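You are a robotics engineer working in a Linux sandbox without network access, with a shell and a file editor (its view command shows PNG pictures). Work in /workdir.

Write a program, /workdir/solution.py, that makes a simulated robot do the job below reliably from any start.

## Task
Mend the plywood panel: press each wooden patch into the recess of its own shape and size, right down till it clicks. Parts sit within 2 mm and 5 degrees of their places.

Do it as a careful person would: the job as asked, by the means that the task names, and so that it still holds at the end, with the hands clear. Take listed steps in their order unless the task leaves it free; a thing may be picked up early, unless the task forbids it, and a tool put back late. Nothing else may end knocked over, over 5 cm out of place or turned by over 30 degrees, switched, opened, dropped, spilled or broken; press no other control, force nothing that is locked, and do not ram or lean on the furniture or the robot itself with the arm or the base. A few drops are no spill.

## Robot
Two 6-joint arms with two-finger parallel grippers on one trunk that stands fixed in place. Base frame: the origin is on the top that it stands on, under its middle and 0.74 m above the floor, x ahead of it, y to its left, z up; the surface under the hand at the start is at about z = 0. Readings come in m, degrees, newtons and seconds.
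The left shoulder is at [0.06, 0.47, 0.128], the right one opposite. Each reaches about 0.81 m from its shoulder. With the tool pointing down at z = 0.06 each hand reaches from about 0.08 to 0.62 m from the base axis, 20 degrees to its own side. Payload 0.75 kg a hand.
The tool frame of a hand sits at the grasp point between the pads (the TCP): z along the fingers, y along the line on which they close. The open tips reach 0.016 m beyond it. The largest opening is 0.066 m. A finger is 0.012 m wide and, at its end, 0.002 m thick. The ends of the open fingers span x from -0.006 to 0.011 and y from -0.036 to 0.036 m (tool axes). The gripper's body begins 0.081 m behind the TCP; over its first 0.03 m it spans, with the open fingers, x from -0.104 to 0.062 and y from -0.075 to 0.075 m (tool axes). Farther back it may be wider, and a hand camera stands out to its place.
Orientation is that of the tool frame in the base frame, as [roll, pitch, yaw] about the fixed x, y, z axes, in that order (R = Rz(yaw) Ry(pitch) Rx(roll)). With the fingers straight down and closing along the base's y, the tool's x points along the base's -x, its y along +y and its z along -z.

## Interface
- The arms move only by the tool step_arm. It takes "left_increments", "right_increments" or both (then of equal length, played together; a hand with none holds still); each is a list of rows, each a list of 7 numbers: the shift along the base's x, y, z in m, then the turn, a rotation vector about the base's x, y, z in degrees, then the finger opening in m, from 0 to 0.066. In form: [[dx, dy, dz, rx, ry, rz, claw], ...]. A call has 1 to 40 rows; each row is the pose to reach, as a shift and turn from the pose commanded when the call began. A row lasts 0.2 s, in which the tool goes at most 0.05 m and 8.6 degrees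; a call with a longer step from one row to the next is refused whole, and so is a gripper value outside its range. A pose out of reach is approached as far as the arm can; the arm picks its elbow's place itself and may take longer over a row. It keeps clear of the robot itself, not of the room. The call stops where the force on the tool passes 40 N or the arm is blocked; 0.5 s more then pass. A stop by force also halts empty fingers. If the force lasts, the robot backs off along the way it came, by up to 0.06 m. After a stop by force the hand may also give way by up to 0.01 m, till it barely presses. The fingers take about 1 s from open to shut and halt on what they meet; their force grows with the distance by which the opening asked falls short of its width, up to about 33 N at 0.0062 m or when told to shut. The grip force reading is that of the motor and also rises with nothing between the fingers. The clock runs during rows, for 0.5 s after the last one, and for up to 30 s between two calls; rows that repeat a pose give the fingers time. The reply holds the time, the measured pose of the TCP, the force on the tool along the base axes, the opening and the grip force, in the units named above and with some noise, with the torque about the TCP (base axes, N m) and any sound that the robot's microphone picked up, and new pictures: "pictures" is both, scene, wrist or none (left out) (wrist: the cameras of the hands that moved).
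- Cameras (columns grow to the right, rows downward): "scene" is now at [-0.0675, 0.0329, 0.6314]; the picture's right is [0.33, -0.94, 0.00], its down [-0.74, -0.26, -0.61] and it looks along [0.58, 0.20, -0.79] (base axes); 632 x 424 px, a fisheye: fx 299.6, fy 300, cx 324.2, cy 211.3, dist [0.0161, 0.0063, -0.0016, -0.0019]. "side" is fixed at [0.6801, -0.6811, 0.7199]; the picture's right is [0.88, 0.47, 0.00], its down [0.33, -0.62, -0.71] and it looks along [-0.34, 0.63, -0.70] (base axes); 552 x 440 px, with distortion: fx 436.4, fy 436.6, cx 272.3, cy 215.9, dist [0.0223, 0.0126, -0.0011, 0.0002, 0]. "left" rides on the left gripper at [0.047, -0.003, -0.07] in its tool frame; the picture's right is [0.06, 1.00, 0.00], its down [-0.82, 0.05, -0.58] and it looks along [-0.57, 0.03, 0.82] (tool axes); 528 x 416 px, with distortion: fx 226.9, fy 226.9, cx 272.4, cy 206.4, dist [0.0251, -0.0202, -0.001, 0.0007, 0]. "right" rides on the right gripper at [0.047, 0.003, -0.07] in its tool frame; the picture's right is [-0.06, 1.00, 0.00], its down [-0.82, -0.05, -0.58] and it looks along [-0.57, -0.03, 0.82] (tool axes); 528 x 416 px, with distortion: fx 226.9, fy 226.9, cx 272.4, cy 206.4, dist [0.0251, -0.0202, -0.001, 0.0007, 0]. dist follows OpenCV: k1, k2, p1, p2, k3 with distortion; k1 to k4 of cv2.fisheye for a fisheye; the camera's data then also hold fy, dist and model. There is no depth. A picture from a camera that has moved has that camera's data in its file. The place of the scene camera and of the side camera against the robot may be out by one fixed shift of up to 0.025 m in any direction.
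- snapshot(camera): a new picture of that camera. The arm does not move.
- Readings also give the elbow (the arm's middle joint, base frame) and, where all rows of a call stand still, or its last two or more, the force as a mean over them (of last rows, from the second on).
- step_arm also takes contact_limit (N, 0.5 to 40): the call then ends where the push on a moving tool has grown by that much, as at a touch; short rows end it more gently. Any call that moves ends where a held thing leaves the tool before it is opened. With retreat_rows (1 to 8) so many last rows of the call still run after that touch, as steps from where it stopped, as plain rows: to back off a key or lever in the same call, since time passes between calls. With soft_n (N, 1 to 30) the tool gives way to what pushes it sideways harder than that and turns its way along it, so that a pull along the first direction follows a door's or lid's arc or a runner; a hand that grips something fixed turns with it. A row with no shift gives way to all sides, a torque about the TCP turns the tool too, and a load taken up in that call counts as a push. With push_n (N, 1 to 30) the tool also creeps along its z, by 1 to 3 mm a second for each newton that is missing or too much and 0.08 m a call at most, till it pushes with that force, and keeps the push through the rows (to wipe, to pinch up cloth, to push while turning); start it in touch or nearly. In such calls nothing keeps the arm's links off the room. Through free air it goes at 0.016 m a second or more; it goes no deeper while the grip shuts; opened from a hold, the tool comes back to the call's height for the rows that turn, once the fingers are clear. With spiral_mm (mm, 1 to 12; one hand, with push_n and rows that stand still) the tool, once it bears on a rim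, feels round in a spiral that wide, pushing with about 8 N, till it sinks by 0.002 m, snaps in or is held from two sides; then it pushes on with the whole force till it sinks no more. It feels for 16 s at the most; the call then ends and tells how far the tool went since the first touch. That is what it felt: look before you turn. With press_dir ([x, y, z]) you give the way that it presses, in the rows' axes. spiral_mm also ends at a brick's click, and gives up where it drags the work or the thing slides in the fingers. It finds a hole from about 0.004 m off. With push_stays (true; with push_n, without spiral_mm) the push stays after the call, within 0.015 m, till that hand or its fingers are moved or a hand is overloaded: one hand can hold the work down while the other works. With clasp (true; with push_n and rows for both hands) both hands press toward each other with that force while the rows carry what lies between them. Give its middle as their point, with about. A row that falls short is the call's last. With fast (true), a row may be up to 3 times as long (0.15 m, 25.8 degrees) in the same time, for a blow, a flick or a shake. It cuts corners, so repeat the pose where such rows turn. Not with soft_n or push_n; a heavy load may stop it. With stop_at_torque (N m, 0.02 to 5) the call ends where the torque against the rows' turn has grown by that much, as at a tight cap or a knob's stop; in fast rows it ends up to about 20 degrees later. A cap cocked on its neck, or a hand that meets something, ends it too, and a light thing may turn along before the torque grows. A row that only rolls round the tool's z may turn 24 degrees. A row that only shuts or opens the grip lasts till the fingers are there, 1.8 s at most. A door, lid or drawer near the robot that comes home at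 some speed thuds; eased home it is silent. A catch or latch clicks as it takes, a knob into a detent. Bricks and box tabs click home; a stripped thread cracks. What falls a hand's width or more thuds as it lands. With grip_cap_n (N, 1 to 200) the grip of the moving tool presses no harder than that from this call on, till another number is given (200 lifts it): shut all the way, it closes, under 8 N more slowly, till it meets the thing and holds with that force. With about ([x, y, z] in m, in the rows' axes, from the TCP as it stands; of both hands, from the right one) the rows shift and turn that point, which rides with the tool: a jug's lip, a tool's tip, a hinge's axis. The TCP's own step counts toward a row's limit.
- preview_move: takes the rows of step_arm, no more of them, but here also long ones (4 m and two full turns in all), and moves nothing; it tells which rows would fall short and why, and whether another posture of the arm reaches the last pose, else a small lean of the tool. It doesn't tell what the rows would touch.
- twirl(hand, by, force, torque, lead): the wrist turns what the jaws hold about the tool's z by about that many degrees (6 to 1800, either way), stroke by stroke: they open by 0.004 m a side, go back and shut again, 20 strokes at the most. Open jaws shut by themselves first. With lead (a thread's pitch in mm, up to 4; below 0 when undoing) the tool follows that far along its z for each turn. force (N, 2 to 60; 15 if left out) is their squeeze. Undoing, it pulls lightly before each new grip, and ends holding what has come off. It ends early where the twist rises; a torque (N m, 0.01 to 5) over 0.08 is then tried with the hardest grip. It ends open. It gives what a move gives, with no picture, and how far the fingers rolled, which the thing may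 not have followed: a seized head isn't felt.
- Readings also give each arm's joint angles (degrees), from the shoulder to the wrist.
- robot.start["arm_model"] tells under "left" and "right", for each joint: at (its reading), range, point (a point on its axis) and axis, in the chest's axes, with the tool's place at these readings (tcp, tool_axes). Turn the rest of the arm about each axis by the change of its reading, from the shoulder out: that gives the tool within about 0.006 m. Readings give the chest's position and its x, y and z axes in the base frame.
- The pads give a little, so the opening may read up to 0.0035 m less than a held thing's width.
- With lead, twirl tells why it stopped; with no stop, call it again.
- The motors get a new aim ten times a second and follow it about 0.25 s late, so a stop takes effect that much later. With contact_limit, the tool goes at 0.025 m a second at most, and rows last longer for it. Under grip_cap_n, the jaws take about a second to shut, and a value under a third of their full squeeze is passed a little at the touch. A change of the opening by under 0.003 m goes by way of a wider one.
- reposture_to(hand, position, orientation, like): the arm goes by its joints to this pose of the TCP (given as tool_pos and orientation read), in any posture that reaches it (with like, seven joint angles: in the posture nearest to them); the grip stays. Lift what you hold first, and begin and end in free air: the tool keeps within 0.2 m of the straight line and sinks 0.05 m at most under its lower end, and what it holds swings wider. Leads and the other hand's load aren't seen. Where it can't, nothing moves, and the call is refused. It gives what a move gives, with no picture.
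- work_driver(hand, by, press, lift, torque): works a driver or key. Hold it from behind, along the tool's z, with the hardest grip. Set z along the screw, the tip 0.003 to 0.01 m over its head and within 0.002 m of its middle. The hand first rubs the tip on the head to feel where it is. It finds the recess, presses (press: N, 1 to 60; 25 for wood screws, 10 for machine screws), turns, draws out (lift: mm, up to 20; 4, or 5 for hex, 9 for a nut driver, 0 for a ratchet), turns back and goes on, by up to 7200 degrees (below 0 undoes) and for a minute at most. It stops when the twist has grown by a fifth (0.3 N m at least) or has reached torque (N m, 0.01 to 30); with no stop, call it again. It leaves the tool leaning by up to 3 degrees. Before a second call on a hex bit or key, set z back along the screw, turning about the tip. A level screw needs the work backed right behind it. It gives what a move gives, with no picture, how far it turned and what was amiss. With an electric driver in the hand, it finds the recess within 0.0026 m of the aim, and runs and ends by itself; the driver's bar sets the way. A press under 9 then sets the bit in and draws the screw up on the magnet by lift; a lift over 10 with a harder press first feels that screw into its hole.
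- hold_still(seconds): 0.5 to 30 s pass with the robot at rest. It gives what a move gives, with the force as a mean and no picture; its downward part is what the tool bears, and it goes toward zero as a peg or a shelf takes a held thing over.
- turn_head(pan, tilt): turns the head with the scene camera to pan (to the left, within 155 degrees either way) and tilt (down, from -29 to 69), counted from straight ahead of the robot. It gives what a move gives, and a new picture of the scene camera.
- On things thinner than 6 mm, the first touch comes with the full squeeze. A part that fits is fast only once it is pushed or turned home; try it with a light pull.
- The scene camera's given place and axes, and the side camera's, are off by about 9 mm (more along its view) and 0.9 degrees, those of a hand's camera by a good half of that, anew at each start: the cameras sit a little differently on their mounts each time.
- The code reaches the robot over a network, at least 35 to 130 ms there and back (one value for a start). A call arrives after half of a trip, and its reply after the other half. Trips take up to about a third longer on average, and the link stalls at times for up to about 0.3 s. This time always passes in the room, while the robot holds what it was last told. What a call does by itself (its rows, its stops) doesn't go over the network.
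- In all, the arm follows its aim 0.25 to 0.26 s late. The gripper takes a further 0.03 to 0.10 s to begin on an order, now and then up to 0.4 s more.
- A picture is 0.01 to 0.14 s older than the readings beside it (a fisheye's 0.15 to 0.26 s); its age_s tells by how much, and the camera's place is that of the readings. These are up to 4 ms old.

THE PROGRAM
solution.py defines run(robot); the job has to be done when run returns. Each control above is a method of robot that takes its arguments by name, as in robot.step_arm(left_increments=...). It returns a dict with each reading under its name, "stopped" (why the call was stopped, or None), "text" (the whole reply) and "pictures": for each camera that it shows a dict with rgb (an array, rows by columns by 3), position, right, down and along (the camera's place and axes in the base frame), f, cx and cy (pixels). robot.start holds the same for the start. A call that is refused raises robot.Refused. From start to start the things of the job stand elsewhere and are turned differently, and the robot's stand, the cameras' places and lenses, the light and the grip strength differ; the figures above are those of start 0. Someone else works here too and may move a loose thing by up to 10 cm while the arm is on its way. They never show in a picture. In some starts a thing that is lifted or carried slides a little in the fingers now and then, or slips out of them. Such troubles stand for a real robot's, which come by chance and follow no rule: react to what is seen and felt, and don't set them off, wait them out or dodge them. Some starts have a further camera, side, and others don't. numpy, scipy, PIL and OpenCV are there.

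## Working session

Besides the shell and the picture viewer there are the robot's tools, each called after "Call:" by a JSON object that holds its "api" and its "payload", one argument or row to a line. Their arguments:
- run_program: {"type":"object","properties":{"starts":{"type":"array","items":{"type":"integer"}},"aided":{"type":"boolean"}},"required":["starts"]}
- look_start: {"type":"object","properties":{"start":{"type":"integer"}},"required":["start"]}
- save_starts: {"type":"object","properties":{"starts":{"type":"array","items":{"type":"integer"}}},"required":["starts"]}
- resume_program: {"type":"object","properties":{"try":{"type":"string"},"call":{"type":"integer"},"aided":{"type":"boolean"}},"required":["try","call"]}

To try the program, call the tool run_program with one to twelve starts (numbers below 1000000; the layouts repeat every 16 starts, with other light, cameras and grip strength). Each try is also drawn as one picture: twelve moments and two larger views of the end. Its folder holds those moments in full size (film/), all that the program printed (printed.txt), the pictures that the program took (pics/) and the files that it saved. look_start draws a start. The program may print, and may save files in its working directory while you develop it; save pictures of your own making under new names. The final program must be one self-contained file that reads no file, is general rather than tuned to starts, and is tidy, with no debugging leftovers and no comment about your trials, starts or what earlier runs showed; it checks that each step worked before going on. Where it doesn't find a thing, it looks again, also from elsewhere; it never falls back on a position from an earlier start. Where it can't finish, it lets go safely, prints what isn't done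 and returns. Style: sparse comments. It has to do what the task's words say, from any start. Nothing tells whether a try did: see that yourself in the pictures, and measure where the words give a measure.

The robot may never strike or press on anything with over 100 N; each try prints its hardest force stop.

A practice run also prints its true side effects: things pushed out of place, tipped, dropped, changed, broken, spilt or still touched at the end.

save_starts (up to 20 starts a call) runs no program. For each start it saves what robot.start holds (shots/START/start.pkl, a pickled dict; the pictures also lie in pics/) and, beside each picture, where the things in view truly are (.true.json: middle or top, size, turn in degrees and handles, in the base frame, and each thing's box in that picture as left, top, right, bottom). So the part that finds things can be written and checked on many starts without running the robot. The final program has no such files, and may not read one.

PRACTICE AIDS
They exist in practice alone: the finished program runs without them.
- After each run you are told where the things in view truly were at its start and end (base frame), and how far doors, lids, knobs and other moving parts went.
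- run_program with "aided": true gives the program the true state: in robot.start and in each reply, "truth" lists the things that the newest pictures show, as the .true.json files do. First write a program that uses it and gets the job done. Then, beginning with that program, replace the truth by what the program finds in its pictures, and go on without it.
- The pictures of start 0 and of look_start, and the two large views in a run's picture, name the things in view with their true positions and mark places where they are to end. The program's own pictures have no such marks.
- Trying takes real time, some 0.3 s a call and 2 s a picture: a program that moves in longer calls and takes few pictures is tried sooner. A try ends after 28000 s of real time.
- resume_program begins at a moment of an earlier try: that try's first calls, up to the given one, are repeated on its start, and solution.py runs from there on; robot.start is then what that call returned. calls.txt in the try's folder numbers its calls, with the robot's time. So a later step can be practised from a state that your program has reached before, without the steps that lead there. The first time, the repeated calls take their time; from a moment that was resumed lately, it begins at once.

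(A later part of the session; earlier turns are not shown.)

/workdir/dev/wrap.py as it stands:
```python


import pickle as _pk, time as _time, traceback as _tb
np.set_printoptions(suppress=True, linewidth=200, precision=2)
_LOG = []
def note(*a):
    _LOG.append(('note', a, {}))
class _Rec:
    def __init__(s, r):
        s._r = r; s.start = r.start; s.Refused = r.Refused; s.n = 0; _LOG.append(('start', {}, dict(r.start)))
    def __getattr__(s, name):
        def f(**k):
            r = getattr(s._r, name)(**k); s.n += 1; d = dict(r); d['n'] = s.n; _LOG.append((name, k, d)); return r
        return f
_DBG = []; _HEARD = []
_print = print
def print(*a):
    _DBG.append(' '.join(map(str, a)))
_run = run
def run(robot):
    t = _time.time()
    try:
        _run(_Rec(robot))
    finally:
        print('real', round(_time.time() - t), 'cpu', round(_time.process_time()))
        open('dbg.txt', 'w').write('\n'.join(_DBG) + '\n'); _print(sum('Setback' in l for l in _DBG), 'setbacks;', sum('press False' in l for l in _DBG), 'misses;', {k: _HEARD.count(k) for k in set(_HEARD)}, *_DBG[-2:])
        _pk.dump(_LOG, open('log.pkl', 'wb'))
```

```bash
cd /workdir/dev; cat src/g_job.py
```

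```text
# ---------------------------------------------------------------- doing the job

# Reach, swing, height, yaw and lean of the hand for calibrating; no yaw means facing the panel.
SIGHTING_POSES = ((0.3, 0, 0.16, None, 0), (0.5, 35, 0.12, None, 0), (0.52, 10, 0.07, -90, 0), (0.5, 0, 0.1, 0, 15),
                  (0.45, -20, 0.07, 10, 0), (0.5, 0, 0.12, 90, -10), (0.2, 0, 0.15, None, 10))
MOST_TURNS = 12
PRESS_FORCE = 22
RIM_FORCE = 12
PRESS_POINTS = (0, 0.25, -0.25)  # along a patch, in lengths


class Job:
    def __init__(self, robot):
        self.robot = robot
        self.arms = [Arm(robot, side, self.hear) for side in ("left", "right")]
        self.panel = self.bench = self.first_view = None
        self.held = self.grip = None
        self.mirages = []
        self.turns, self.setbacks = dict.fromkeys(SHAPES, 0), dict.fromkeys(SHAPES, 0)
        self.clicks = 0

    def hear(self, sounds):
        """A patch snaps as it takes, and pops if it comes loose again."""
        balance = sounds.count("snap") + sounds.count("click") - sounds.count("pop")
        if not balance or not self.bench:
            return
        self.clicks += balance
        for shape in SHAPES if balance > 0 else list(self.panel.filled):
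            if shape.gap(self.panel.seat(shape), self.arm.tip()[None, :3, 3]) < 0.015:
                self.bench.mark(shape, fast=balance > 0)

    def park(self, arms):
        for arm in arms:
            rest = hand_pose([*(arm.shoulder + [0.24, 0]), 0.22], 0)
            if np.linalg.norm(difference(rest, arm.tip())) > 0.1:
                arm.go(rest)

    def take_turn(self, arm):
        self.park([other for other in self.arms if other is not arm])
        self.arm = arm

    def survey(self):
        """Map the panel, calibrate the arms against it and spot the patches."""
        self.park(self.arms)
        for pan, tilt in ((0, 55), (-15, 48), (15, 62), (0, 42)):
            self.panel = Panel.find(View(self.robot.turn_head(pan=pan, tilt=tilt)["pictures"]["scene"]))
            if self.panel:
                break
        else:
            raise Setback("the panel was not found")
        self.panel.refine([view for arm in self.arms for view in self.calibrate(arm)])
        self.bench = Bench(self.panel, self.arms)
        self.park(self.arms)
        self.first_view = self.overview()
        self.note(self.first_view)

    def calibrate(self, arm):
        """Let an arm's camera sight the panel from several postures; gives the views."""
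        self.take_turn(arm)
        middle, views = self.panel.pose[:2, 3], []
        toward = bearing(middle - arm.shoulder)
        sense = -np.sign(toward) * DEG
        for reach, swing, height, yaw, lean in SIGHTING_POSES:
            spot = arm.shoulder + reach * heading(toward + sense * swing)
            yaw = bearing(middle - spot) if yaw is None else toward + sense * yaw
            arm.go(hand_pose([*spot, height], yaw, lean * DEG))
            view = arm.look()
            agreeing, share, information = self.panel.locate(view)
            if agreeing > 80 and share > 0.6:
                arm.learn(arm.angles, view.pose, information)
                views.append(view)
        if len(views) < 4:
            raise Setback(f"the {arm.side} hand's camera does not make out the panel")
        return views

    def note(self, view, wanted=None, least=SURE, *region):
        """Enter the loose patches that a view shows; for the wanted one, less support will do."""
        shapes = [shape for shape in SHAPES if shape not in self.panel.filled]
        found = {}
        for seen in find_patches(view, self.panel, shapes, *region):
            doubted = any(shape == seen.shape and np.linalg.norm(seen.spot - spot) < 0.015
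                          for shape, spot in self.mirages)
            if seen.support > (least if seen.shape == wanted and not doubted else SURE + 0.05 * doubted):
                found.setdefault(seen.shape, seen.pose)
        self.bench.loose.update(found)
        return wanted in found

    def overview(self):
        view = View(self.robot.snapshot(camera="scene")["pictures"]["scene"])
        self.panel.align(view, (12, 8, 5, 3, 2), 0.015, 0.4 * DEG)
        return view

    def search(self, shape):
        """Look for a patch from the head, then wherever something has changed, then all over."""
        self.park(self.arms)
        view = self.overview()
        if self.note(view, shape):
            return
        view = view.without(other.body(pose) for other, pose in self.bench.patches())
        for spot in find_changes(self.first_view, view, self.panel)[:4]:
            self.take_turn(min(self.arms, key=lambda arm: arm.reach(spot)))
            tip = self.arm.pointing_at(np.r_[spot, self.panel.ground(spot) + THICKNESS / 2])
            if self.arm.can_come_down_to(tip) and self.arm.clears_robot(tip):
                if self.inspect(shape, frame(tip[:3, 3]), tip):
                    return
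        if self.note(view, shape, 0.4):
            return
        for arm, swing in product(self.arms, np.radians([-20, 0, 20, 40, 60, 80])):
            self.take_turn(arm)
            sense = -np.sign(arm.shoulder[1])
            arm.claw = WIDE_OPEN
            arm.go(hand_pose([*(arm.shoulder + 0.34 * heading(sense * swing)), 0.19], sense * (swing + np.pi / 2)))
            if self.note(arm.look(), shape, 0.5, arm.tip()[:2, 3], 0.25):
                return
        self.mirages.clear()
        raise Setback("it is nowhere to be seen")

    def inspect(self, shape, known, tip):
        """Place a patch from close by; one that does not seem to lie flat is seen from two sides."""
        arm = self.arm
        stand = arm.tip() if arm.hovers_over(tip) else backed(tip, HOVER)
        arm.claw = WIDE_OPEN
        arm.go(stand)
        view = arm.look()
        self.bench.loose.pop(shape, None)
        if self.note(view, shape, 0.64, known[:2, 3], 0.14):
            return True
        seen = retrace(view, shape, known)
        if seen.support < 0.62:
            swing = np.copysign(0.05 / arm.reach(stand[:2, 3]), -bearing(stand[:2, 3] - arm.shoulder))
            arm.go(flat(*arm.shoulder, 0, swing) @ flat(*-arm.shoulder, 0) @ stand)
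            seated = [other.body(self.panel.seat(other)) for other in self.panel.filled]
            seen = find_tilted([view.without(seated), arm.look().without(seated)], self.panel, shape, known[:2, 3])
            arm.go(stand)
        if seen.support < 0.5:
            self.mirages.append((shape, known[:2, 3]))
            return False
        self.bench.loose[shape] = seen.pose
        return True

    def approach(self, shape):
        """Bring a hand over a patch; gives the fingertip pose in which to grasp it."""
        watcher = None
        for _ in range(5):
            if watcher is None:
                self.take_turn(self.bench.hands(shape)[0])
            arm, tip, opening = self.bench.grasp(shape)
            if arm is watcher and arm.hovers_over(tip):
                arm.claw = opening
                return tip
            self.take_turn(arm)
            if not self.inspect(shape, self.bench.loose[shape], tip):
                raise Setback("it is not where it was seen")
            watcher = arm
        raise Setback("it does not stay in one place")

    def pick(self, shape):
        tip = self.approach(shape)
        arm = self.arm
        self.bench.failed_grasps.append(tip)  # until it has worked
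        arm.go(backed(tip, 0.02), pace=0.015)
        arm.settle(backed(tip, 0.018), 0.0025, 0.005)
        arm.settle(tip, 0.001, 0.0008)
        seen = retrace(arm.look(), shape, self.bench.loose[shape], 0.005)
        if seen.support < 0.35 or np.linalg.norm(difference(tip, arm.tip())[:3]) > 0.007:
            raise Setback("the fingers are not round it")
        facing = bearing(np.cross(arm.tip()[:3, 1] @ seen.pose[:3, :3], UP))
        skew = 0 if shape.kind == "round" else wrapped(facing, np.pi)
        pose = toppled(shape, seen.pose) if tilt_of(seen.pose) > ON_EDGE else seen.pose @ flat(0, 0, 0, facing - skew)
        del self.bench.loose[shape]
        arm.grip(0)
        if not arm.holding:
            raise Setback("the fingers shut on nothing")
        self.held, self.grip = shape, np.linalg.inv(arm.tip()) @ pose
        self.grip[1, 3] = 0
        arm.withdraw(0.03)
        self.check_grip(arm.look(), np.linspace(0, skew, 1 + int(abs(skew) / (5 * DEG))))
        self.bench.failed_grasps.pop()

    def check_grip(self, view, twists=(0, -0.1, 0.1)):
        """Measure the grip anew; a patch counts as sunk or tipped only on clear evidence."""
        if not self.arm.holding:
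            raise Setback("it slipped out of the fingers")
        if abs(self.grip[1, 2]) > 0.2:  # held askew, and only to be laid down
            return
        view = view.without(self.panel.features(self.arm.tip()[:2, 3]))
        poses = [self.arm.tip() @ self.grip @ flat(x, 0, 0, twist) for x in (0, -0.004, 0.004) for twist in twists]
        best = best_trace([view], self.held, poses, HELD)
        sunk = [best.pose @ frame((x, 0, z)) for x in (0, 0.003) for z in (0.003, -0.002, -0.006)]
        tipped = [pose @ frame(vector=(0, pitch, 0)) for pose in sunk for pitch in (-0.2, 0.2)]
        bar = best.support
        for starts, freedom, margin in ((sunk, SUNK, 0.1), (tipped, TIPPED, 0.16)):
            fit = best_trace([view], self.held, starts, freedom)
            if fit.support > bar + margin:
                best = fit
            bar = max(bar, fit.support)
        self.grip = np.linalg.inv(self.arm.tip()) @ best.pose

    def grip_suits_recess(self):
        """Whether the patch is held squarely, with its underside clear of the fingertips."""
        fingers = local(self.grip, hand_points(np.eye(4), self.arm.opening))
        square = self.grip[1, 1] > np.cos(12 * DEG) and abs(self.arm.opening - self.held.girth()) < 0.003
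        return square and -self.grip[2, 2] > np.cos(25 * DEG) and 0.004 < fingers[:, 2].min() + THICKNESS / 2 < 0.013

    def let_go(self):
        arm = self.arm
        arm.relax()
        arm.grip(min(arm.opening + RELEASE, WIDE_OPEN))
        self.held = None
        arm.withdraw(0.05)

    def set_down(self):
        arm, shape = self.arm, self.held
        wood = WoodMap(self.overview(), self.panel)
        clutter = wood.grid[(wood.mask > 0) & (self.panel.distance(wood.grid) > 0.006)]
        pose = self.bench.resting(arm, shape, self.grip, clutter)
        arm.go(raised(pose @ np.linalg.inv(self.grip), CARRY_HEIGHT - THICKNESS / 2))
        self.check_grip(arm.look())
        tip = pose @ np.linalg.inv(self.grip)
        self.bench.failed_spots.append(pose[:2, 3])
        arm.go(raised(tip, 0.009), pace=0.012)
        arm.settle(raised(tip, 0.003), 0.003, 0.002)
        arm.go(raised(arm.tip(), tip[2, 3] - 0.002 - arm.tip()[2, 3]), pace=0.003, pressing=True)
        self.bench.failed_spots.pop()
        self.bench.loose[shape] = pose
        self.let_go()

    def sight_recess(self, seat):
        """Look at the recess from beside it; gives the seat as this arm's readings will find it."""
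        arm, aside = self.arm, self.held.width + 0.018
        stands = [raised(seat @ frame((0.012, side * aside, 0)), CARRY_HEIGHT - seat[2, 3]) for side in (1, -1)]
        stands = [stand @ np.linalg.inv(self.grip) for stand in stands + [raised(seat, CARRY_HEIGHT - seat[2, 3])]]
        nearer = min(stands[:2], key=lambda stand: arm.reach(stand[:2, 3]))
        arm.go(stands[2] if arm.posture(nearer) is None else nearer)
        view = arm.look()
        self.check_grip(view)
        seated = [shape.body(self.panel.seat(shape)) for shape in self.panel.filled]
        view = view.without(seated + [self.held.body(arm.tip() @ self.grip)])
        assumed = view.pose
        agreeing = self.panel.align(view, (7, 4, 2), 0.0015, 0.2 * DEG)[0]
        return assumed @ np.linalg.inv(view.pose) @ seat if agreeing > 25 else seat

    def press(self, tip):
        """Push down toward a pose, harder by steps, till it clicks; tells whether it went in."""
        arm, aim, clicks = self.arm, self.arm.tip(), self.clicks
        aim[:3, 3] = tip[:3, 3]
        for beyond in (0.002, 0.006, 0.01, 0.015, 0.021, 0.028):
            arm.go(raised(aim, -beyond), pace=0.003, pressing=True)
            if self.clicks > clicks or self.held in self.panel.filled:
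                return True
            miss = difference(arm.tip(), tip)
            entered = -0.008 < miss[2] < RECESS_DEPTH / 2 and np.linalg.norm(miss[:2]) < 0.003
            on_panel = hand_points(arm.tip(), arm.opening)[:, 2].min() < PANEL_TOP - 0.001
            if arm.push > (PRESS_FORCE if entered else RIM_FORCE) or beyond > 0.008 and (on_panel or not entered):
                break
        return entered

    def insert(self, seat):
        arm, shape = self.arm, self.held
        for offset in (0, 0, 0.001, -0.001):
            found = self.sight_recess(seat)
            if not self.grip_suits_recess():
                break
            tip = found @ frame((offset, 0, 0)) @ np.linalg.inv(self.grip)
            arm.go(raised(tip, RECESS_DEPTH + 0.022), pace=0.012)
            arm.settle(raised(tip, RECESS_DEPTH + 0.02), 0.003, 0.005)
            arm.settle(raised(tip, RECESS_DEPTH + 0.006), 0.0007, 0.0035)
            if self.press(tip):
                self.bench.mark(shape, fast=shape in self.panel.filled)
                self.let_go()
                self.press_home(shape, found)
                return
            arm.relax()
            arm.go(raised(arm.tip(), 0.02), pace=0.01)
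        self.set_down()

    def press_on_top(self, shape, seat, along):
        """Press on a patch in its recess with the fingertips; tells whether it is down."""
        arm = self.arm
        tip = arm.pointing_at(carry(seat, np.array([along * shape.length, 0, THICKNESS / 2])))
        arm.claw = 0.004
        arm.go(raised(tip, 0.03))
        arm.settle(raised(tip, 0.01), 0.0015, 0.004)
        down = self.press(tip)
        arm.relax()
        arm.withdraw(0.04)
        return down

    def press_home(self, shape, seat):
        for along in PRESS_POINTS:
            if shape in self.panel.filled or not self.press_on_top(shape, seat, along):
                break
        if shape not in self.panel.filled:
            raise Setback("it did not click")

    def press_again(self, shape, along):
        self.take_turn(self.bench.owner(shape))
        if not self.press_on_top(shape, self.panel.seat(shape), along):
            self.bench.mark(shape, fast=False)

    def advance(self, shape):
        """Bring one patch into its recess, or else to a place from where that can be done."""
        if shape not in self.bench.loose:
            self.search(shape)
        self.pick(shape)
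        seat = self.bench.seating(self.arm, shape, self.grip) if self.grip_suits_recess() else None
        if seat is None:
            self.set_down()
        else:
            self.insert(seat)

    def recover(self):
        """After a setback, end with an empty hand in free air."""
        arm = self.arm
        arm.relax()
        if self.held in self.panel.filled or not arm.holding:
            self.held = None
        if self.held:
            arm.withdraw(0.03)
            self.set_down()
        elif arm.tip()[2, 3] < CARRY_HEIGHT:
            self.let_go()

    def put_away(self):
        """As a last resort, lower the held patch where it is and let go."""
        arm = self.arm
        corners = self.held.body(arm.tip() @ self.grip)
        ground = PANEL_TOP + THICKNESS - RECESS_DEPTH if self.panel.distance(corners[:, :2]).min() < 0 else 0.003
        arm.go(raised(arm.tip(), ground - corners[:, 2].min()), pace=0.005)
        self.bench.loose[self.held] = arm.tip() @ self.grip
        self.let_go()

    def work_on(self, shape, step, *arguments):
        try:
            step(shape, *arguments)
        except (Setback, self.robot.Refused) as setback:
            print(f"Setback with the {shape.name} patch: {setback}")
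            self.setbacks[shape] += 1
            if not self.attempt(self.recover) and self.held:
                self.attempt(self.put_away)

    def fill_recesses(self):
        """Stay with a patch that is begun unless it gives much trouble; then take the nearest."""
        def rank(shape):
            pose = self.bench.loose.get(shape)
            way = np.inf if pose is None else np.linalg.norm(difference(pose, self.arm.tip())[:2])
            return self.setbacks[shape] // 3, self.turns[shape] == 0, way

        while todo := [shape for shape in SHAPES if shape not in self.panel.filled and self.turns[shape] < MOST_TURNS]:
            shape = min(todo, key=rank)
            self.turns[shape] += 1
            self.work_on(shape, self.advance)

    def mend(self):
        self.fill_recesses()
        for along, shape in product(PRESS_POINTS, SHAPES):
            if shape in self.panel.filled and self.clicks < len(self.panel.filled):  # some patch has popped
                self.work_on(shape, self.press_again, along)
                self.fill_recesses()

    def report(self):
        filled = self.panel.filled if self.panel else ()
        undone = [f"the {shape.name} patch is not home" for shape in SHAPES if shape not in filled]
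        if self.clicks < len(filled):
            undone.append("a patch has come loose and did not click again")
        print("Not done: " + "; ".join(undone) if undone else "All patches have clicked into their recesses.")

    def attempt(self, step, *arguments):
        for _ in range(3):
            try:
                step(*arguments)
                return True
            except (Setback, self.robot.Refused) as setback:
                print(f"Setback: {setback}")
        return False


def run(robot):
    job = Job(robot)
    if job.attempt(job.survey):
        job.mend()
    job.attempt(job.park, job.arms)
    job.report()
```

```bash
cd /workdir/dev; cat src/b_view.py src/c_panel.py src/d_patch.py
```

```text
# ---------------------------------------------------------------- pictures

def disc(radius):
    return cv2.getStructuringElement(cv2.MORPH_ELLIPSE, (2 * radius + 1, 2 * radius + 1))


def sample(image, pixels, method=cv2.INTER_LINEAR):
    pixels = np.float32(np.clip(pixels, -1e4, 1e4))
    return cv2.remap(image, pixels[..., 0], pixels[..., 1], method, borderMode=cv2.BORDER_REPLICATE)


def grid_round(middle, extent):
    low, high = np.subtract(middle, extent), np.add(middle, extent)
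    return np.stack(np.meshgrid(np.arange(low[0], high[0], CELL), np.arange(low[1], high[1], CELL)), -1)


def outlines(mask, grid):
    """The borders of the sizeable blobs in a mask that lies on this grid of places."""
    mask = cv2.morphologyEx(np.uint8(mask), cv2.MORPH_OPEN, disc(2))
    found = cv2.findContours(mask, cv2.RETR_EXTERNAL, cv2.CHAIN_APPROX_NONE)[0]
    return [grid[line[:, 0, 1], line[:, 0, 0]] for line in sorted(found, key=cv2.contourArea, reverse=True)
            if cv2.contourArea(line) > 20]


class View:
    """One picture, its lens and the best known pose of its camera."""

    def __init__(self, picture):
        self.rgb = cv2.GaussianBlur(np.float32(picture["rgb"]), (0, 0), 0.7)
        axes = np.array([picture["right"], picture["down"], picture["along"]], float).T
        self.pose = frame(picture["position"], turn_vector(axes))
        self.focal = np.array([picture["f"], picture.get("fy", picture["f"])], float)
        self.centre = np.array([picture["cx"], picture["cy"]], float)
        self.dist = np.r_[picture.get("dist", ()), np.zeros(5)][:5]
        self.fisheye = picture.get("model") == "fisheye"
        self.soft = cv2.GaussianBlur(self.rgb, (0, 0), 1.2)
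        red, green, blue = cv2.split(np.log(self.rgb + 4))
        warmth, burnt_out = red - (green + blue) / 2, np.clip((self.rgb[..., 0] - 210) / 30, 0, 1)
        self.warmth = np.dstack([warmth + 0.25 * burnt_out, warmth])  # against the table, against the panel
        self.hidden = np.ones(warmth.shape, np.uint8)
        self.hidden[3:-3, 3:-3] = 0

    def without(self, bodies):
        """This view, blind where it shows the convex bodies with these corners."""
        view = copy(self)
        view.hidden = self.hidden.copy()
        for corners in bodies:
            hull = [cv2.convexHull(np.int32(self.project(corners)))]
            cv2.fillPoly(view.hidden, hull, 1)
            cv2.polylines(view.hidden, hull, True, 1, 7)
        return view

    def project(self, points, pose=None):
        seen = local(self.pose if pose is None else pose, points)
        depth = np.maximum(seen[..., 2], 1e-3)
        x, y = seen[..., 0] / depth, seen[..., 1] / depth
        square, k = x * x + y * y + 1e-12, self.dist
        if self.fisheye:
            angle = np.arctan(np.sqrt(square))
            gain = angle * np.polyval([k[3], k[2], k[1], k[0], 1], angle ** 2) / np.sqrt(square)
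            u, v = x * gain, y * gain
        else:
            capped = np.minimum(square, 2.6)
            gain = 1 + capped * (k[0] + capped * (k[1] + capped * k[4]))
            u = x * gain + 2 * k[2] * x * y + k[3] * (square + 2 * x * x)
            v = y * gain + 2 * k[3] * x * y + k[2] * (square + 2 * y * y)
        return np.stack([u, v], -1) * self.focal + self.centre

    def shows(self, points):
        return sample(self.hidden, self.project(points)[None], cv2.INTER_NEAREST)[0] == 0

    def crossings(self, points, normals, axis=UP):
        """The pixels of outline points and the outline's outward direction at each."""
        pixels = self.project(points)
        along = unit(self.project(points + 1e-4 * np.cross(axis, normals)) - pixels)
        across = along[:, ::-1] * [1, -1]
        outward = self.project(points + 1e-4 * normals) - pixels
        return pixels, across * np.sign(np.sum(across * outward, 1, keepdims=True))


def peaks(steps, strength, allowed):
    """Sub-pixel place and height of the highest allowed local maximum in each row."""
    before, middle, after = strength[:, :-2], strength[:, 1:-1], strength[:, 2:]
    score = middle * allowed[:, 1:-1] * (middle >= before) * (middle >= after)
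    best = np.arange(len(score)), score.argmax(1)
    bend = np.minimum(before[best] - 2 * middle[best] + after[best], -1e-6)
    shift = np.clip((before[best] - after[best]) / bend / 2, -1, 1)
    return steps[1:-1][best[1]] + shift * (steps[1] - steps[0]), score[best]


def misfit(view, points, edges, pose=None):
    """Pixel distances of model points from the edges found for them."""
    found, pixels, across = edges
    return np.sum((view.project(points[found], pose) - pixels[found]) * across[found], 1)


# ---------------------------------------------------------------- the panel

class Panel:
    """The panel's place, its recesses, and camera poses measured against them."""

    def __init__(self, pose):
        self.pose = pose
        self.recesses = {}
        self.filled = set()

    @classmethod
    def find(cls, view):
        """Map the panel from a picture that shows all of it; None if that fails."""
        grid = grid_round(TABLE_MIDDLE, TABLE_EXTENT)

        def from_above():
            return sample(view.rgb, view.project(at_height(grid, PANEL_TOP)))

        light = from_above() @ [0.7, 0.6, -0.3]
        boxes = []
        for level in np.linspace(np.median(light), np.percentile(light, 96), 7)[2:-1]:
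            for line in outlines(light > level, grid):
                centre, sides, angle = cv2.minAreaRect(np.float32(line))
                yaw = angle * DEG + (np.pi / 2 if sides[0] < sides[1] else 0)
                boxes.append((abs(np.sort(sides)[::-1] - PANEL_SIZE).max(), centre, yaw))
        if not boxes or min(boxes)[0] > 0.05:
            return None
        _, centre, yaw = min(boxes)
        panel = cls(flat(*centre, PANEL_TOP, yaw))
        panel.align(view, (8, 5, 3, 2), 0.015, 0.4 * DEG)

        green = from_above()[..., 1]
        on_board = local(panel.pose, at_height(grid, 0.0))[..., :2]
        inside = (abs(on_board) < np.array(PANEL_SIZE) / 2 - 0.007).all(-1)
        face = cv2.morphologyEx(cv2.medianBlur(green, 5), cv2.MORPH_CLOSE, disc(16))
        shade = green / (face + 1)
        level = 0.45 * np.percentile(shade[inside], 4) + 0.55 * np.median(shade[inside])
        blobs = [blob_moments(line) for line in outlines(inside & (shade < level), grid)]
        if len(blobs) < len(SHAPES):
            return None
        cost = np.array([[np.sum(np.log(blob[2] / shape.moments()) ** 2) for blob in blobs]
                         for shape in SHAPES])
        for row, column in zip(*linear_sum_assignment(cost)):
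            if cost[row, column] > 0.1:
                return None
            centre, yaw, _ = blobs[column]
            panel.recesses[SHAPES[row]] = flat(*centre, PANEL_TOP, yaw)
        panel.refine([view], 0.1 * DEG)
        return panel

    def model(self, changes=None):
        """Points on the borders of the bright face, with normals that point off it."""
        points, normals = BOARD.rim(240)
        parts = [(carry(self.pose, points), normals @ self.pose[:3, :3].T)]
        for index, (shape, pose) in enumerate(self.recesses.items()):
            if shape not in self.filled:
                pose = pose if changes is None else pose @ changes[index]
                points, normals = shape.rim(48)
                parts.append((carry(pose, points + RIM_GAP * normals), -normals @ pose[:3, :3].T))
        return [np.vstack(column) for column in zip(*parts)]

    @staticmethod
    def edges(view, points, normals, span):
        pixels, across = view.crossings(points, normals)
        steps = np.arange(-span - 3.5, span + 3.6, 0.5)
        lines = pixels[:, None] + across[:, None] * steps[:, None]
        red, green, blue = cv2.split(sample(view.rgb, lines, cv2.INTER_CUBIC))
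        wood = ((red > green) & (green > blue) | (red > 240)) & (green > 0.4 * np.percentile(green, 95))
        allowed = wood[:, :-12] & (green[:, 12:] < 0.88 * green[:, :-12])
        allowed &= sample(view.hidden, lines, cv2.INTER_NEAREST)[:, 6:-6] == 0
        place, height = peaks(steps[6:-6], green[:, 5:-7] - green[:, 7:-5], allowed)
        return height > 4, pixels + across * place[:, None], across

    def align(self, view, spans, shift, twist, start=(0, 0, 0)):
        """Correct the view's pose; gives the points that agree, their share, the information."""
        points, normals = self.model()
        guess, change = view.pose, np.r_[0, 0, 0, start, 0]
        for span in spans:
            view.pose = nudged(guess, change)
            edges = self.edges(view, points, normals, span)

            def errors(values):
                return misfit(view, points, edges, nudged(guess, values)) + GLARE + values[6]

            change, information = robust_fit(errors, change, [shift] * 3 + [twist] * 3 + [0.1], span / 5)
        view.pose = nudged(guess, change)
        agreeing = int(np.sum(abs(errors(change)) < 0.8))
        return agreeing, agreeing / max(view.shows(points).sum(), 1), information[:6, :6]

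    def locate(self, view):
        """Like align, for a camera whose pose is only roughly known."""
        guess, tries = view.pose, []
        for lean in sorted(product((0, -4, 4, -8, 8), repeat=2), key=np.linalg.norm):
            view.pose = guess
            result = self.align(view, (24, 18, 12, 6, 3, 2), 0.02, 4 * DEG, np.r_[lean, 0] * DEG)
            tries.append((result, view.pose))
            if result[0] > 150 and result[1] > 0.75:
                break
        result, view.pose = max(tries, key=lambda entry: entry[0][0] * entry[0][1])
        return result

    def refine(self, views, twist=DEG):
        """Adjust the recesses and the poses of these views to one another."""
        count = 3 * len(self.recesses)
        spread = [0.002, 0.002, 2 * DEG] * len(self.recesses)
        spread += ([0.004] * 3 + [twist] * 3 + [0.1]) * len(views)

        def split(values):
            changes = [flat(x, y, 0, yaw) for x, y, yaw in values[:count].reshape(-1, 3)]
            return changes, values[count:].reshape(-1, 7)

        for span in (3, 2):
            found = [self.edges(view, *self.model(), span) for view in views]

            def errors(values):
                changes, moves = split(values)
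                points = self.model(changes)[0]
                return np.concatenate([
                    misfit(view, points, edges, nudged(view.pose, move)) + GLARE + move[6]
                    for view, edges, move in zip(views, found, moves)])

            changes, moves = split(robust_fit(errors, np.zeros(len(spread)), spread, span / 6)[0])
            for shape, change in zip(self.recesses, changes):
                self.recesses[shape] = self.recesses[shape] @ change
            for view, move in zip(views, moves):
                view.pose = nudged(view.pose, move)

    def seat(self, shape):
        """The pose of a patch's middle when it is home."""
        return raised(self.recesses[shape], THICKNESS / 2 - RECESS_DEPTH)

    def features(self, spot):
        """The corners of each recess or seated patch near a spot."""
        for shape, recess in self.recesses.items():
            if np.linalg.norm(recess[:2, 3] - spot) < 0.13:
                corners = shape.body(self.seat(shape))
                if shape not in self.filled:
                    corners[:, 2] = np.minimum(corners[:, 2], PANEL_TOP)
                yield corners

    def admits(self, corners):
        """Whether a body with these corners stays out of the table and the panel."""
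        sunk = corners[(self.distance(corners[:, :2]) < -0.003) & (corners[:, 2] < PANEL_TOP - 0.003)]
        if not len(sunk):
            return corners[:, 2].min() > -0.004
        return sunk[:, 2].min() > PANEL_TOP - 2 * RECESS_DEPTH and any(
            shape.gap(recess, sunk) < 0 for shape, recess in self.recesses.items() if shape not in self.filled)

    def ground(self, spots):
        return np.where(self.distance(spots) < 0, PANEL_TOP, 0.0)

    def distance(self, spots):
        """How far these places lie outside the panel's outline; negative inside."""
        excess = abs(local(self.pose, at_height(spots, 0.0))[..., :2]) - np.array(PANEL_SIZE) / 2
        return np.linalg.norm(np.maximum(excess, 0), axis=-1) + np.minimum(excess.max(-1), 0)


# ---------------------------------------------------------------- the patches

@dataclass
class Sighting:
    """Where a patch's middle was seen, and the share of its outline that bears this out."""
    shape: Shape
    pose: np.ndarray
    support: float

    @property
    def spot(self):
        return self.pose[:2, 3]


SURE = 0.68

# How freely a fit may shift and turn a patch, in the patch's own axes.
LYING = (0.004, 0.004, 0.0007, 0.3 * DEG, 0.3 * DEG, 10 * DEG)
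PROPPED = (0.0007, 0.0007, 0.0007, 0.5 * DEG, 0.5 * DEG, 0.5 * DEG)
TILTED = (0.005, 0.005, 0.005, 10 * DEG, 10 * DEG, 10 * DEG)
HELD = (0.003, 0.0005, 0.0002, 0.2 * DEG, 0.3 * DEG, 6 * DEG)
SUNK = (0.003, 0.0005, 0.003, 0.2 * DEG, 0.3 * DEG, 6 * DEG)
TIPPED = (0.004, 0.0005, 0.003, 0.5 * DEG, 8 * DEG, 6 * DEG)


def silhouette(view, shape, pose):
    """The outline the camera sees, in the patch's axes: the lower edge where a side shows."""
    points, normals = shape.rim(64)
    upper, lower = points + UP * (THICKNESS - CHAMFER) / 2, points - UP * (THICKNESS / 2 - CHAMFER)
    pixels, across = view.crossings(carry(pose, upper), normals @ pose[:3, :3].T, pose[:3, 2])
    side = np.sum((view.project(carry(pose, lower)) - pixels) * across, 1, keepdims=True)
    return np.where(side > 3, lower, upper) - 0.15 * CHAMFER * normals, normals


def patch_edges(view, shape, pose, points, normals, span):
    """Where the colour leaves the shades of the patch's own face, on lines across its outline."""
    face = carry(pose, 0.5 * shape.rim(64)[0] + UP * THICKNESS / 2)
    shown = view.shows(face)
    colour = np.median(sample(view.rgb, view.project(face[shown] if shown.any() else face)[None])[0], 0)
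    pixels, across = view.crossings(carry(pose, points), normals @ pose[:3, :3].T, pose[:3, 2])
    steps = np.arange(-span - 4.5, span + 4.6, 0.5)
    lines = pixels[:, None] + across[:, None] * steps[:, None]
    rgb = sample(view.soft, lines, cv2.INTER_CUBIC) / (np.linalg.norm(colour) + 1)
    shade = np.clip(rgb @ unit(colour), 0.35, 1.25)
    foreign = np.linalg.norm(rgb - shade[..., None] * unit(colour), axis=2)
    contrast = np.linalg.norm(rgb[:, 10:-6] - rgb[:, 6:-10], axis=2)
    strength = np.where(points[:, 2:] > 0, contrast, foreign[:, 11:-5] - foreign[:, 5:-11])
    warmth = sample(view.warmth, lines)
    cooler = (warmth[:, :-16] - warmth[:, 16:]).min(2) > 0.1
    place, height = peaks(steps[8:-8], strength, cooler | (foreign[:, :-16] < 0.8 * foreign[:, 16:]))
    return (height > 0.03) & view.shows(carry(pose, points)), pixels + across * place[:, None], across


def trace(views, shape, pose, freedom, slack=0.003):
    """Fit a patch to the pictures, from a pose that may be out by slack."""
    change = np.zeros(6)
    scale = views[0].focal[0] / np.linalg.norm(pose[:3, 3] - views[0].pose[:3, 3])
    for span in np.geomspace(max(slack * scale, 2.5), 2, 4).round():
        now = pose @ frame(change[:3], change[3:])
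        outlines = [(view, *silhouette(view, shape, now)) for view in views]
        found = [(view, points, patch_edges(view, shape, now, points, normals, span))
                 for view, points, normals in outlines]

        def errors(values):
            moved = pose @ frame(values[:3], values[3:])
            return np.concatenate([misfit(view, carry(moved, points), edges) for view, points, edges in found])

        change = robust_fit(errors, change, freedom, span / 2, 2)[0]
    agreement = np.sum(np.exp(-0.5 * (errors(change) / (0.4 + 0.0003 * scale)) ** 2))
    expected = sum(np.where(view.shows(carry(now, points)), 1, 0.4).sum() for view, points, _ in found)
    return Sighting(shape, pose @ frame(change[:3], change[3:]), agreement / expected)


def retrace(view, shape, pose, slack=0.003):
    """Check on a resting patch in one view, which tells little of its height and tilt."""
    return trace([view], shape, pose, LYING if tilt_of(pose) < 3 * DEG else PROPPED, slack)


def best_trace(views, shape, poses, freedom, slack=0.003):
    return max((trace(views, shape, pose, freedom, slack) for pose in poses), key=lambda fit: fit.support)


@lru_cache(maxsize=None)
def stencils(shape):
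    """For a range of turns: the patch's footprint, with a negative border round it."""
    half, made = int(shape.length / 2 / CELL) + 6, []
    for yaw in [0] if shape.kind == "round" else np.arange(0, 180, 10) * DEG:
        corners = carry(flat(0, 0, 0, yaw), at_height(shape.corners(), 0.0))[:, :2] / CELL
        fine = np.zeros((8 * half + 4,) * 2, np.float32)
        cv2.fillPoly(fine, [np.int32(np.round(4 * (corners + half) + 1.5))], 1)
        inside = cv2.resize(fine, None, fx=0.25, fy=0.25, interpolation=cv2.INTER_AREA)
        border = cv2.dilate(inside, disc(2)) - inside
        made.append((yaw, 0.65 * inside / inside.sum() - 0.35 * border / border.sum()))
    return made


class WoodMap:
    """A view seen from above: from -1 to 1, how much warmer than its ground each place looks."""

    def __init__(self, view, panel, middle=TABLE_MIDDLE, extent=TABLE_EXTENT):
        self.grid = grid_round(middle, extent)
        self.ground = panel.ground(self.grid)
        pixels = [view.project(np.dstack([self.grid, self.ground + z])) for z in (CHAMFER, THICKNESS)]
        warmth = np.minimum(*[sample(view.warmth, p) + 20 * sample(view.hidden, p, cv2.INTER_NEAREST)[..., None]
                              for p in pixels]).clip(max=9)
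        excess = warmth - cv2.morphologyEx(cv2.blur(warmth, (3, 3)), cv2.MORPH_OPEN, np.ones((27, 27), np.uint8))
        excess = np.where(self.ground > 0, excess[..., 1] / 0.14, excess[..., 0] / 0.25)
        self.wood = np.float32(np.clip(2 * excess - 2, -1, 1) * (warmth[..., 0] < 9))
        for shape, recess in panel.recesses.items():
            corners = carry(recess, at_height(shape.corners(), 0.0))[:, :2]
            cv2.fillPoly(self.wood, [np.int32(np.round((corners - self.grid[0, 0]) / CELL))], 0)
        self.mask = cv2.morphologyEx(np.uint8(self.wood > 0), cv2.MORPH_OPEN, disc(2))

    def matches(self, shape, least):
        """Flat poses in which the shape covers wood and is bordered by none."""
        yaws, kernels = zip(*stencils(shape))
        for left, top, width, height, _ in cv2.connectedComponentsWithStats(self.mask)[2][1:]:
            window = np.s_[max(top - 12, 0):top + height + 12, max(left - 12, 0):left + width + 12]
            match = np.array([cv2.filter2D(self.wood[window], -1, kernel, borderType=cv2.BORDER_REPLICATE)
                              for kernel in kernels])
            for _ in range(3):
                if match.max() < least:
                    break
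                best, row, column = np.unravel_index(match.argmax(), match.shape)
                spot = self.grid[window][row, column]
                match[:, np.linalg.norm(self.grid[window] - spot, axis=2) < shape.length / 2] = 0
                yield flat(*spot, self.ground[window][row, column] + THICKNESS / 2, yaws[best])


def find_patches(view, panel, shapes, *region):
    """Sightings of patches that lie flat, the best first; no two overlap."""
    wood = WoodMap(view, panel, *region)
    fits = [trace([view], shape, pose, LYING) for shape in shapes for pose in wood.matches(shape, 0.45)]
    taken, found = [(shape, panel.seat(shape)) for shape in panel.filled], []
    for fit in sorted(fits, key=lambda fit: -fit.support - fit.shape.length):
        apart = all(shape.gap(pose, fit.spot[None]) > fit.shape.width / 5 for shape, pose in taken)
        if apart and panel.admits(fit.shape.body(fit.pose)):
            taken.append((fit.shape, fit.pose))
            found.append(fit)
    return found


def find_tilted(views, panel, shape, spot):
    """The best sighting near a spot of a patch that may lean, stand on edge or lie in any recess."""
    def ranked(poses, freedom, slack):
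        fits = [trace(views, shape, pose, freedom, slack) for pose in poses]
        for fit in fits:
            fit.support *= 1 if panel.admits(shape.body(fit.pose)) else 0.6
            if fit.pose[2, 2] < 0:
                fit.pose = fit.pose @ frame(vector=(np.pi, 0, 0))
        return sorted(fits, key=lambda fit: -fit.support)

    maps = [WoodMap(view, panel, spot, 0.1) for view in views]
    blobs = [blob_moments(line)[:2] for line in outlines(np.min([wood.mask for wood in maps], 0), maps[0].grid)]
    places = [(place, yaw + turned) for place, yaw in blobs[:3] + [(spot, 0)] for turned in np.arange(6) * 30 * DEG]
    starts = [flat(*place, panel.ground(place) + shape.width / 2, yaw) @ frame(vector=(np.pi / 2, 0, 0))
              for place, yaw in places]
    places = places[-6:] + [(pose[:2, 3], yaw_of(pose)) for wood in maps for pose in wood.matches(shape, 0.3)]
    starts += [flat(*place, z, yaw) for place, yaw in places for z in (0.012, 0.021, 0.03)]
    for other, recess in panel.recesses.items():
        if other not in panel.filled and np.linalg.norm(recess[:2, 3] - spot) < 0.06:
            starts += [panel.seat(other) @ frame((along * other.length, 0, 0)) for along in (0, -0.3, -0.15, 0.15, 0.3)]
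    tilts = [frame(vector=(roll, pitch, 0)) for roll in (0, -0.3, 0.3, -0.6, 0.6) for pitch in (0, -0.3, 0.3)]
    best = ranked([fit.pose @ tilt for fit in ranked(starts, TILTED, 0.007)[:6] for tilt in tilts], TILTED, 0.005)[0]
    best = ranked([best.pose], TILTED, 0.003)[0]
    level = [flat(*best.spot, z + THICKNESS / 2, yaw_of(best.pose)) for z in (0, PANEL_TOP - RECESS_DEPTH, PANEL_TOP)]
    lying = ranked(level, LYING, 0.003)[0]
    return lying if lying.support > best.support - 0.08 else best


def find_changes(before, after, panel):
    """Places where a piece of wood may have turned up between two views of a camera at rest."""
    wood = WoodMap(after, panel)
    pixels = after.project(np.dstack([wood.grid, wood.ground + THICKNESS / 2]))
    change = sample(np.log(after.soft + 10) - np.log(before.soft + 10), pixels)
    changed = np.linalg.norm(change - np.median(change, (0, 1)), axis=2) > 0.2
    warm = cv2.dilate(wood.mask, disc(2)) + wood.ground > 0
    shown = sample(after.hidden, pixels, cv2.INTER_NEAREST) == 0
    return [blob_moments(line)[0] for line in outlines(changed & warm & shown, wood.grid)]
```

```bash
cd /workdir/dev; cat mk.sh; cat c2.py; cat lib.py | head -60; python3 story.py 020_start86 "small round" | head -80; ls ../runs | tail -12
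```

```text
cd /workdir/dev
if [ "$1" = final ]; then cat src/[a-g]_*.py > ../solution.py; elif [ "$1" = drop ]; then cat src/[a-g]_*.py wrap.py wrap2.py wrap3.py > ../solution.py; else cat src/[a-g]_*.py wrap.py wrap2.py > ../solution.py; fi
cd ..; python3 -c "import solution"; rm -rf __pycache__
from lib import *
R=Run(sys.argv[1])
for rng in sys.argv[2:]:
  a,b=map(int,rng.split('-'))
  for n in range(a,b+1):
    name,k,r=R.calls[n]
    if name!='step_arm': print(n,name,r['text'][:300].replace('\n',' | ')); continue
    side="left" if "left_increments" in k else "right"; rows=np.array(k[side+'_increments'])
    print(n,len(rows),(rows[-1,:6]*[1e3,1e3,1e3,1,1,1]).round(1),(np.array(r[side+'_tool_pos'])*1e3).round(1),r[side+'_joint angles'],r[side+'_force'],r.get("heard",""))
import glob, sys, pickle, numpy as np, cv2
from util import *
for f in sorted(glob.glob('/workdir/dev/src/[a-g]_*.py')): exec(compile(open(f).read(), f, 'exec'))
np.set_printoptions(suppress=True, linewidth=200, precision=2)
BY = {s.name: s for s in SHAPES}
class Run:
    def __init__(s, name):
        name = str(name).split('.'); name = glob.glob(f'/workdir/runs/{int(name[0]):03d}_start' + (name[1] if name[1:] else '*'))[0].split('/')[-1]
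        s.L = L = load(name); s.calls = {e[2]['n']: e for e in L if 'n' in e[2]}
        s.notes = [e[1] for e in L if e[0] == 'note']
        s.looks = {n[1]: n for n in s.notes if n[0] == 'look'}
        s.noted = {n[1]: n for n in s.notes if n[0] == 'note'}
        s.grips = {n[1]: n for n in s.notes if n[0] == 'grip'}
        cal = [n for n in s.notes if n[0] == 'cal']
        if cal:
            s.cal = cal[0]; s.panel = Panel(cal[0][2]); s.panel.recesses = {BY[k]: v for k, v in cal[0][3].items()}
    def view(s, n):
        if n in s.looks:
            _, _, side, cam, tip, opening = s.looks[n]
            v = View(s.calls[n][2]['pictures'][side]); v.pose = cam.copy(); v.tip = tip; v.side = side; v.opening = opening
            v = v.without([carry(tip, (Arm.FINGER + [0, opening / 2, 0]) * [1, sd, 1]) for sd in (1, -1)])
        else:
            v = View(s.calls[n][2]['pictures']['scene'])
            if n in s.noted: v.pose = s.noted[n][2].copy()
        v.truth = {t['name'].replace(' patch', ''): t for t in s.calls[n][2].get('truth') or []}
        return v
def over(v, items, scale=1, crop=None, hid=True):
    im = np.uint8(np.clip(v.rgb, 0, 255)).copy()
    im = cv2.resize(im, None, fx=scale, fy=scale, interpolation=cv2.INTER_CUBIC)
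    if hid:
        for c in cv2.findContours(v.hidden, cv2.RETR_LIST, cv2.CHAIN_APPROX_SIMPLE)[0]: cv2.polylines(im, [c * scale], True, (0, 0, 255), 1)
    for shape, pose, col in items:
        for z in (-.5, .5):
            p = v.project(carry(pose, at_height(shape.corners(), z * THICKNESS)))
            cv2.polylines(im, [np.int32(np.round(((p + .5) * scale - .5) * 16))], True, col, 1, cv2.LINE_AA, 4)
    if crop is not None:
        c, h = crop; c = np.int32(np.array(c) * scale); h = h * scale
        im = cv2.copyMakeBorder(im, h, h, h, h, cv2.BORDER_CONSTANT)[c[1]:c[1] + 2 * h, c[0]:c[0] + 2 * h]
    return im
def zoom(v, f, span=2, N=300):
    pts, nr = silhouette(v, f.shape, f.pose); p = v.project(carry(f.pose, pts)); c = (p.max(0) + p.min(0)) / 2; h = int(np.ptp(p, axis=0).max() / 2 * 1.25) + 4; k = N / (2 * h)
    M = np.array([[k, 0, N / 2 - k * c[0]], [0, k, N / 2 - k * c[1]]]); im = cv2.warpAffine(np.uint8(np.clip(v.rgb, 0, 255)), M, (N, N), flags=cv2.INTER_CUBIC)
    ok, e, _ = patch_edges(v, f.shape, f.pose, pts, nr, span)
    for q in p: cv2.circle(im, tuple(np.int32(np.round(M @ np.r_[q, 1]))), 1, (0, 255, 255), -1)
    for q in e[ok]: cv2.circle(im, tuple(np.int32(np.round(M @ np.r_[q, 1]))), 1, (255, 0, 255), -1)
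    return im
def pp(pose): return np.r_[pose[:3, 3] * 1e3, pose[:2, 2] / DEG, yaw_of(pose) / DEG].round(1)
def gg(grip): return pp(frame(vector=(0, np.pi, 0)) @ grip)
|34
 [35] grasp right patch [ 187.8 -432.8 7.4 0. -0. 1. ] r 0.125 lean -20 open 38 [ 10. -12. 149. 1. 61. 2.] 0.2s
 [37] seen small round 0.94
 [37] inspect True T[0.185, -0.447, 0.008] yaw 127.0 tilt 0
 [38] grasp right patch [ 188.6 -433. 7.3 -0. -0. 7.3] r 0.126 lean -20 open 38 [ 9. -12. 149. 2. 61. 4.] 0.1s
Setback with the small round patch: the fingers are not round it
|50
 [51] grasp right patch [ 188.6 -433. 7.3 -0. -0. 7.3] r 0.124 lean -36 open 38 [ 8. 3. 141. 2. 71. 3.] 0.2s
 [53] seen small round 0.59
 [55] TILTED 0.57 [ 136.4 -424. 7.3 0. 0. 3. ] tilt 0
 [56] inspect True T[0.133, -0.438, 0.008] yaw 123.0 tilt 0
Setback with the small round patch: no hand can get at it
|535
 [535] SEARCH
 [537] seen medium boat 0.92, large boat 0.88, large butterfly 0.88, small butterfly 0.89, small boat 0.84, large round 0.79, medium round 0.78, tiny 
 [537] CHANGES [[138.0, -427.0]]
 [538] seen 
 [540] seen 
 [542] seen large butterfly 0.91, large round 0.90, small butterfly 0.56
 [544] seen large round 0.93, large butterfly 0.87, tiny boat 0.72, small butterfly 0.57, small round 0.49, small round 0.47
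 [546] seen tiny boat 0.91, large butterfly 0.87
 [548] seen tiny boat 0.67
 [550] seen 
 [554] seen small boat 0.96, medium round 0.86, large boat 0.67
 [556] seen large boat 0.89, small boat 0.91
 [558] seen 
 [560] seen 
 [562] seen 
 [564] seen 
Setback with the small round patch: it is nowhere to be seen
|966
 [966] SEARCH
 [968] seen 
 [968] CHANGES [[138.0, -428.0]]
 [969] seen 
 [971] seen 
 [973] seen 
 [975] seen small round 0.47
 [977] seen 
 [979] seen 
 [981] seen 
 [985] seen 
 [987] seen 
 [989] seen 
 [991] seen 
 [993] seen 
 [995] seen 
Setback with the small round patch: it is nowhere to be seen
|996
 [996] SEARCH
 [999] seen 
 [999] CHANGES [[137.0, -428.0]]
 [1000] seen 
 [1002] seen 
 [1004] seen 
 [1006] seen 
 [1008] seen 
 [1010] seen 
 [1012] seen 
 [1016] seen 
 [1018] seen 
 [1020] seen 
 [1022] seen 
 [1024] seen 
 [1026] seen 
Setback with the small round patch: it is nowhere to be seen
|1027
 [1027] SEARCH
 [1030] seen 
 [1030] CHANGES [[137.0, -428.0]]
 [1031] seen 
 [1033] seen small round 0.51
 [1033] grasp left patch [454.3 702.7 7.4 -0. -0. -2.4] r 0.455 lean 0 open 38 [-28. 28. 91. -2. 63. 1.] 0.1s
 [1035] seen 
 [1037] TILTED 0.34 [484.6 676.6 18.7 0. 0.1 -13.8] tilt 0
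 [1038] inspect False T[0.133, -0.438, 0.008] yaw 123.0 tilt 0
Setback with the small round patch: it is not where it was seen
|1039
 [1039] SEARCH
 [1041] seen 
019_start87
019_start92
019_start94
019_start95
020_start64
020_start67
020_start71
020_start79
020_start86
020_start90
020_start93
020_start96
```

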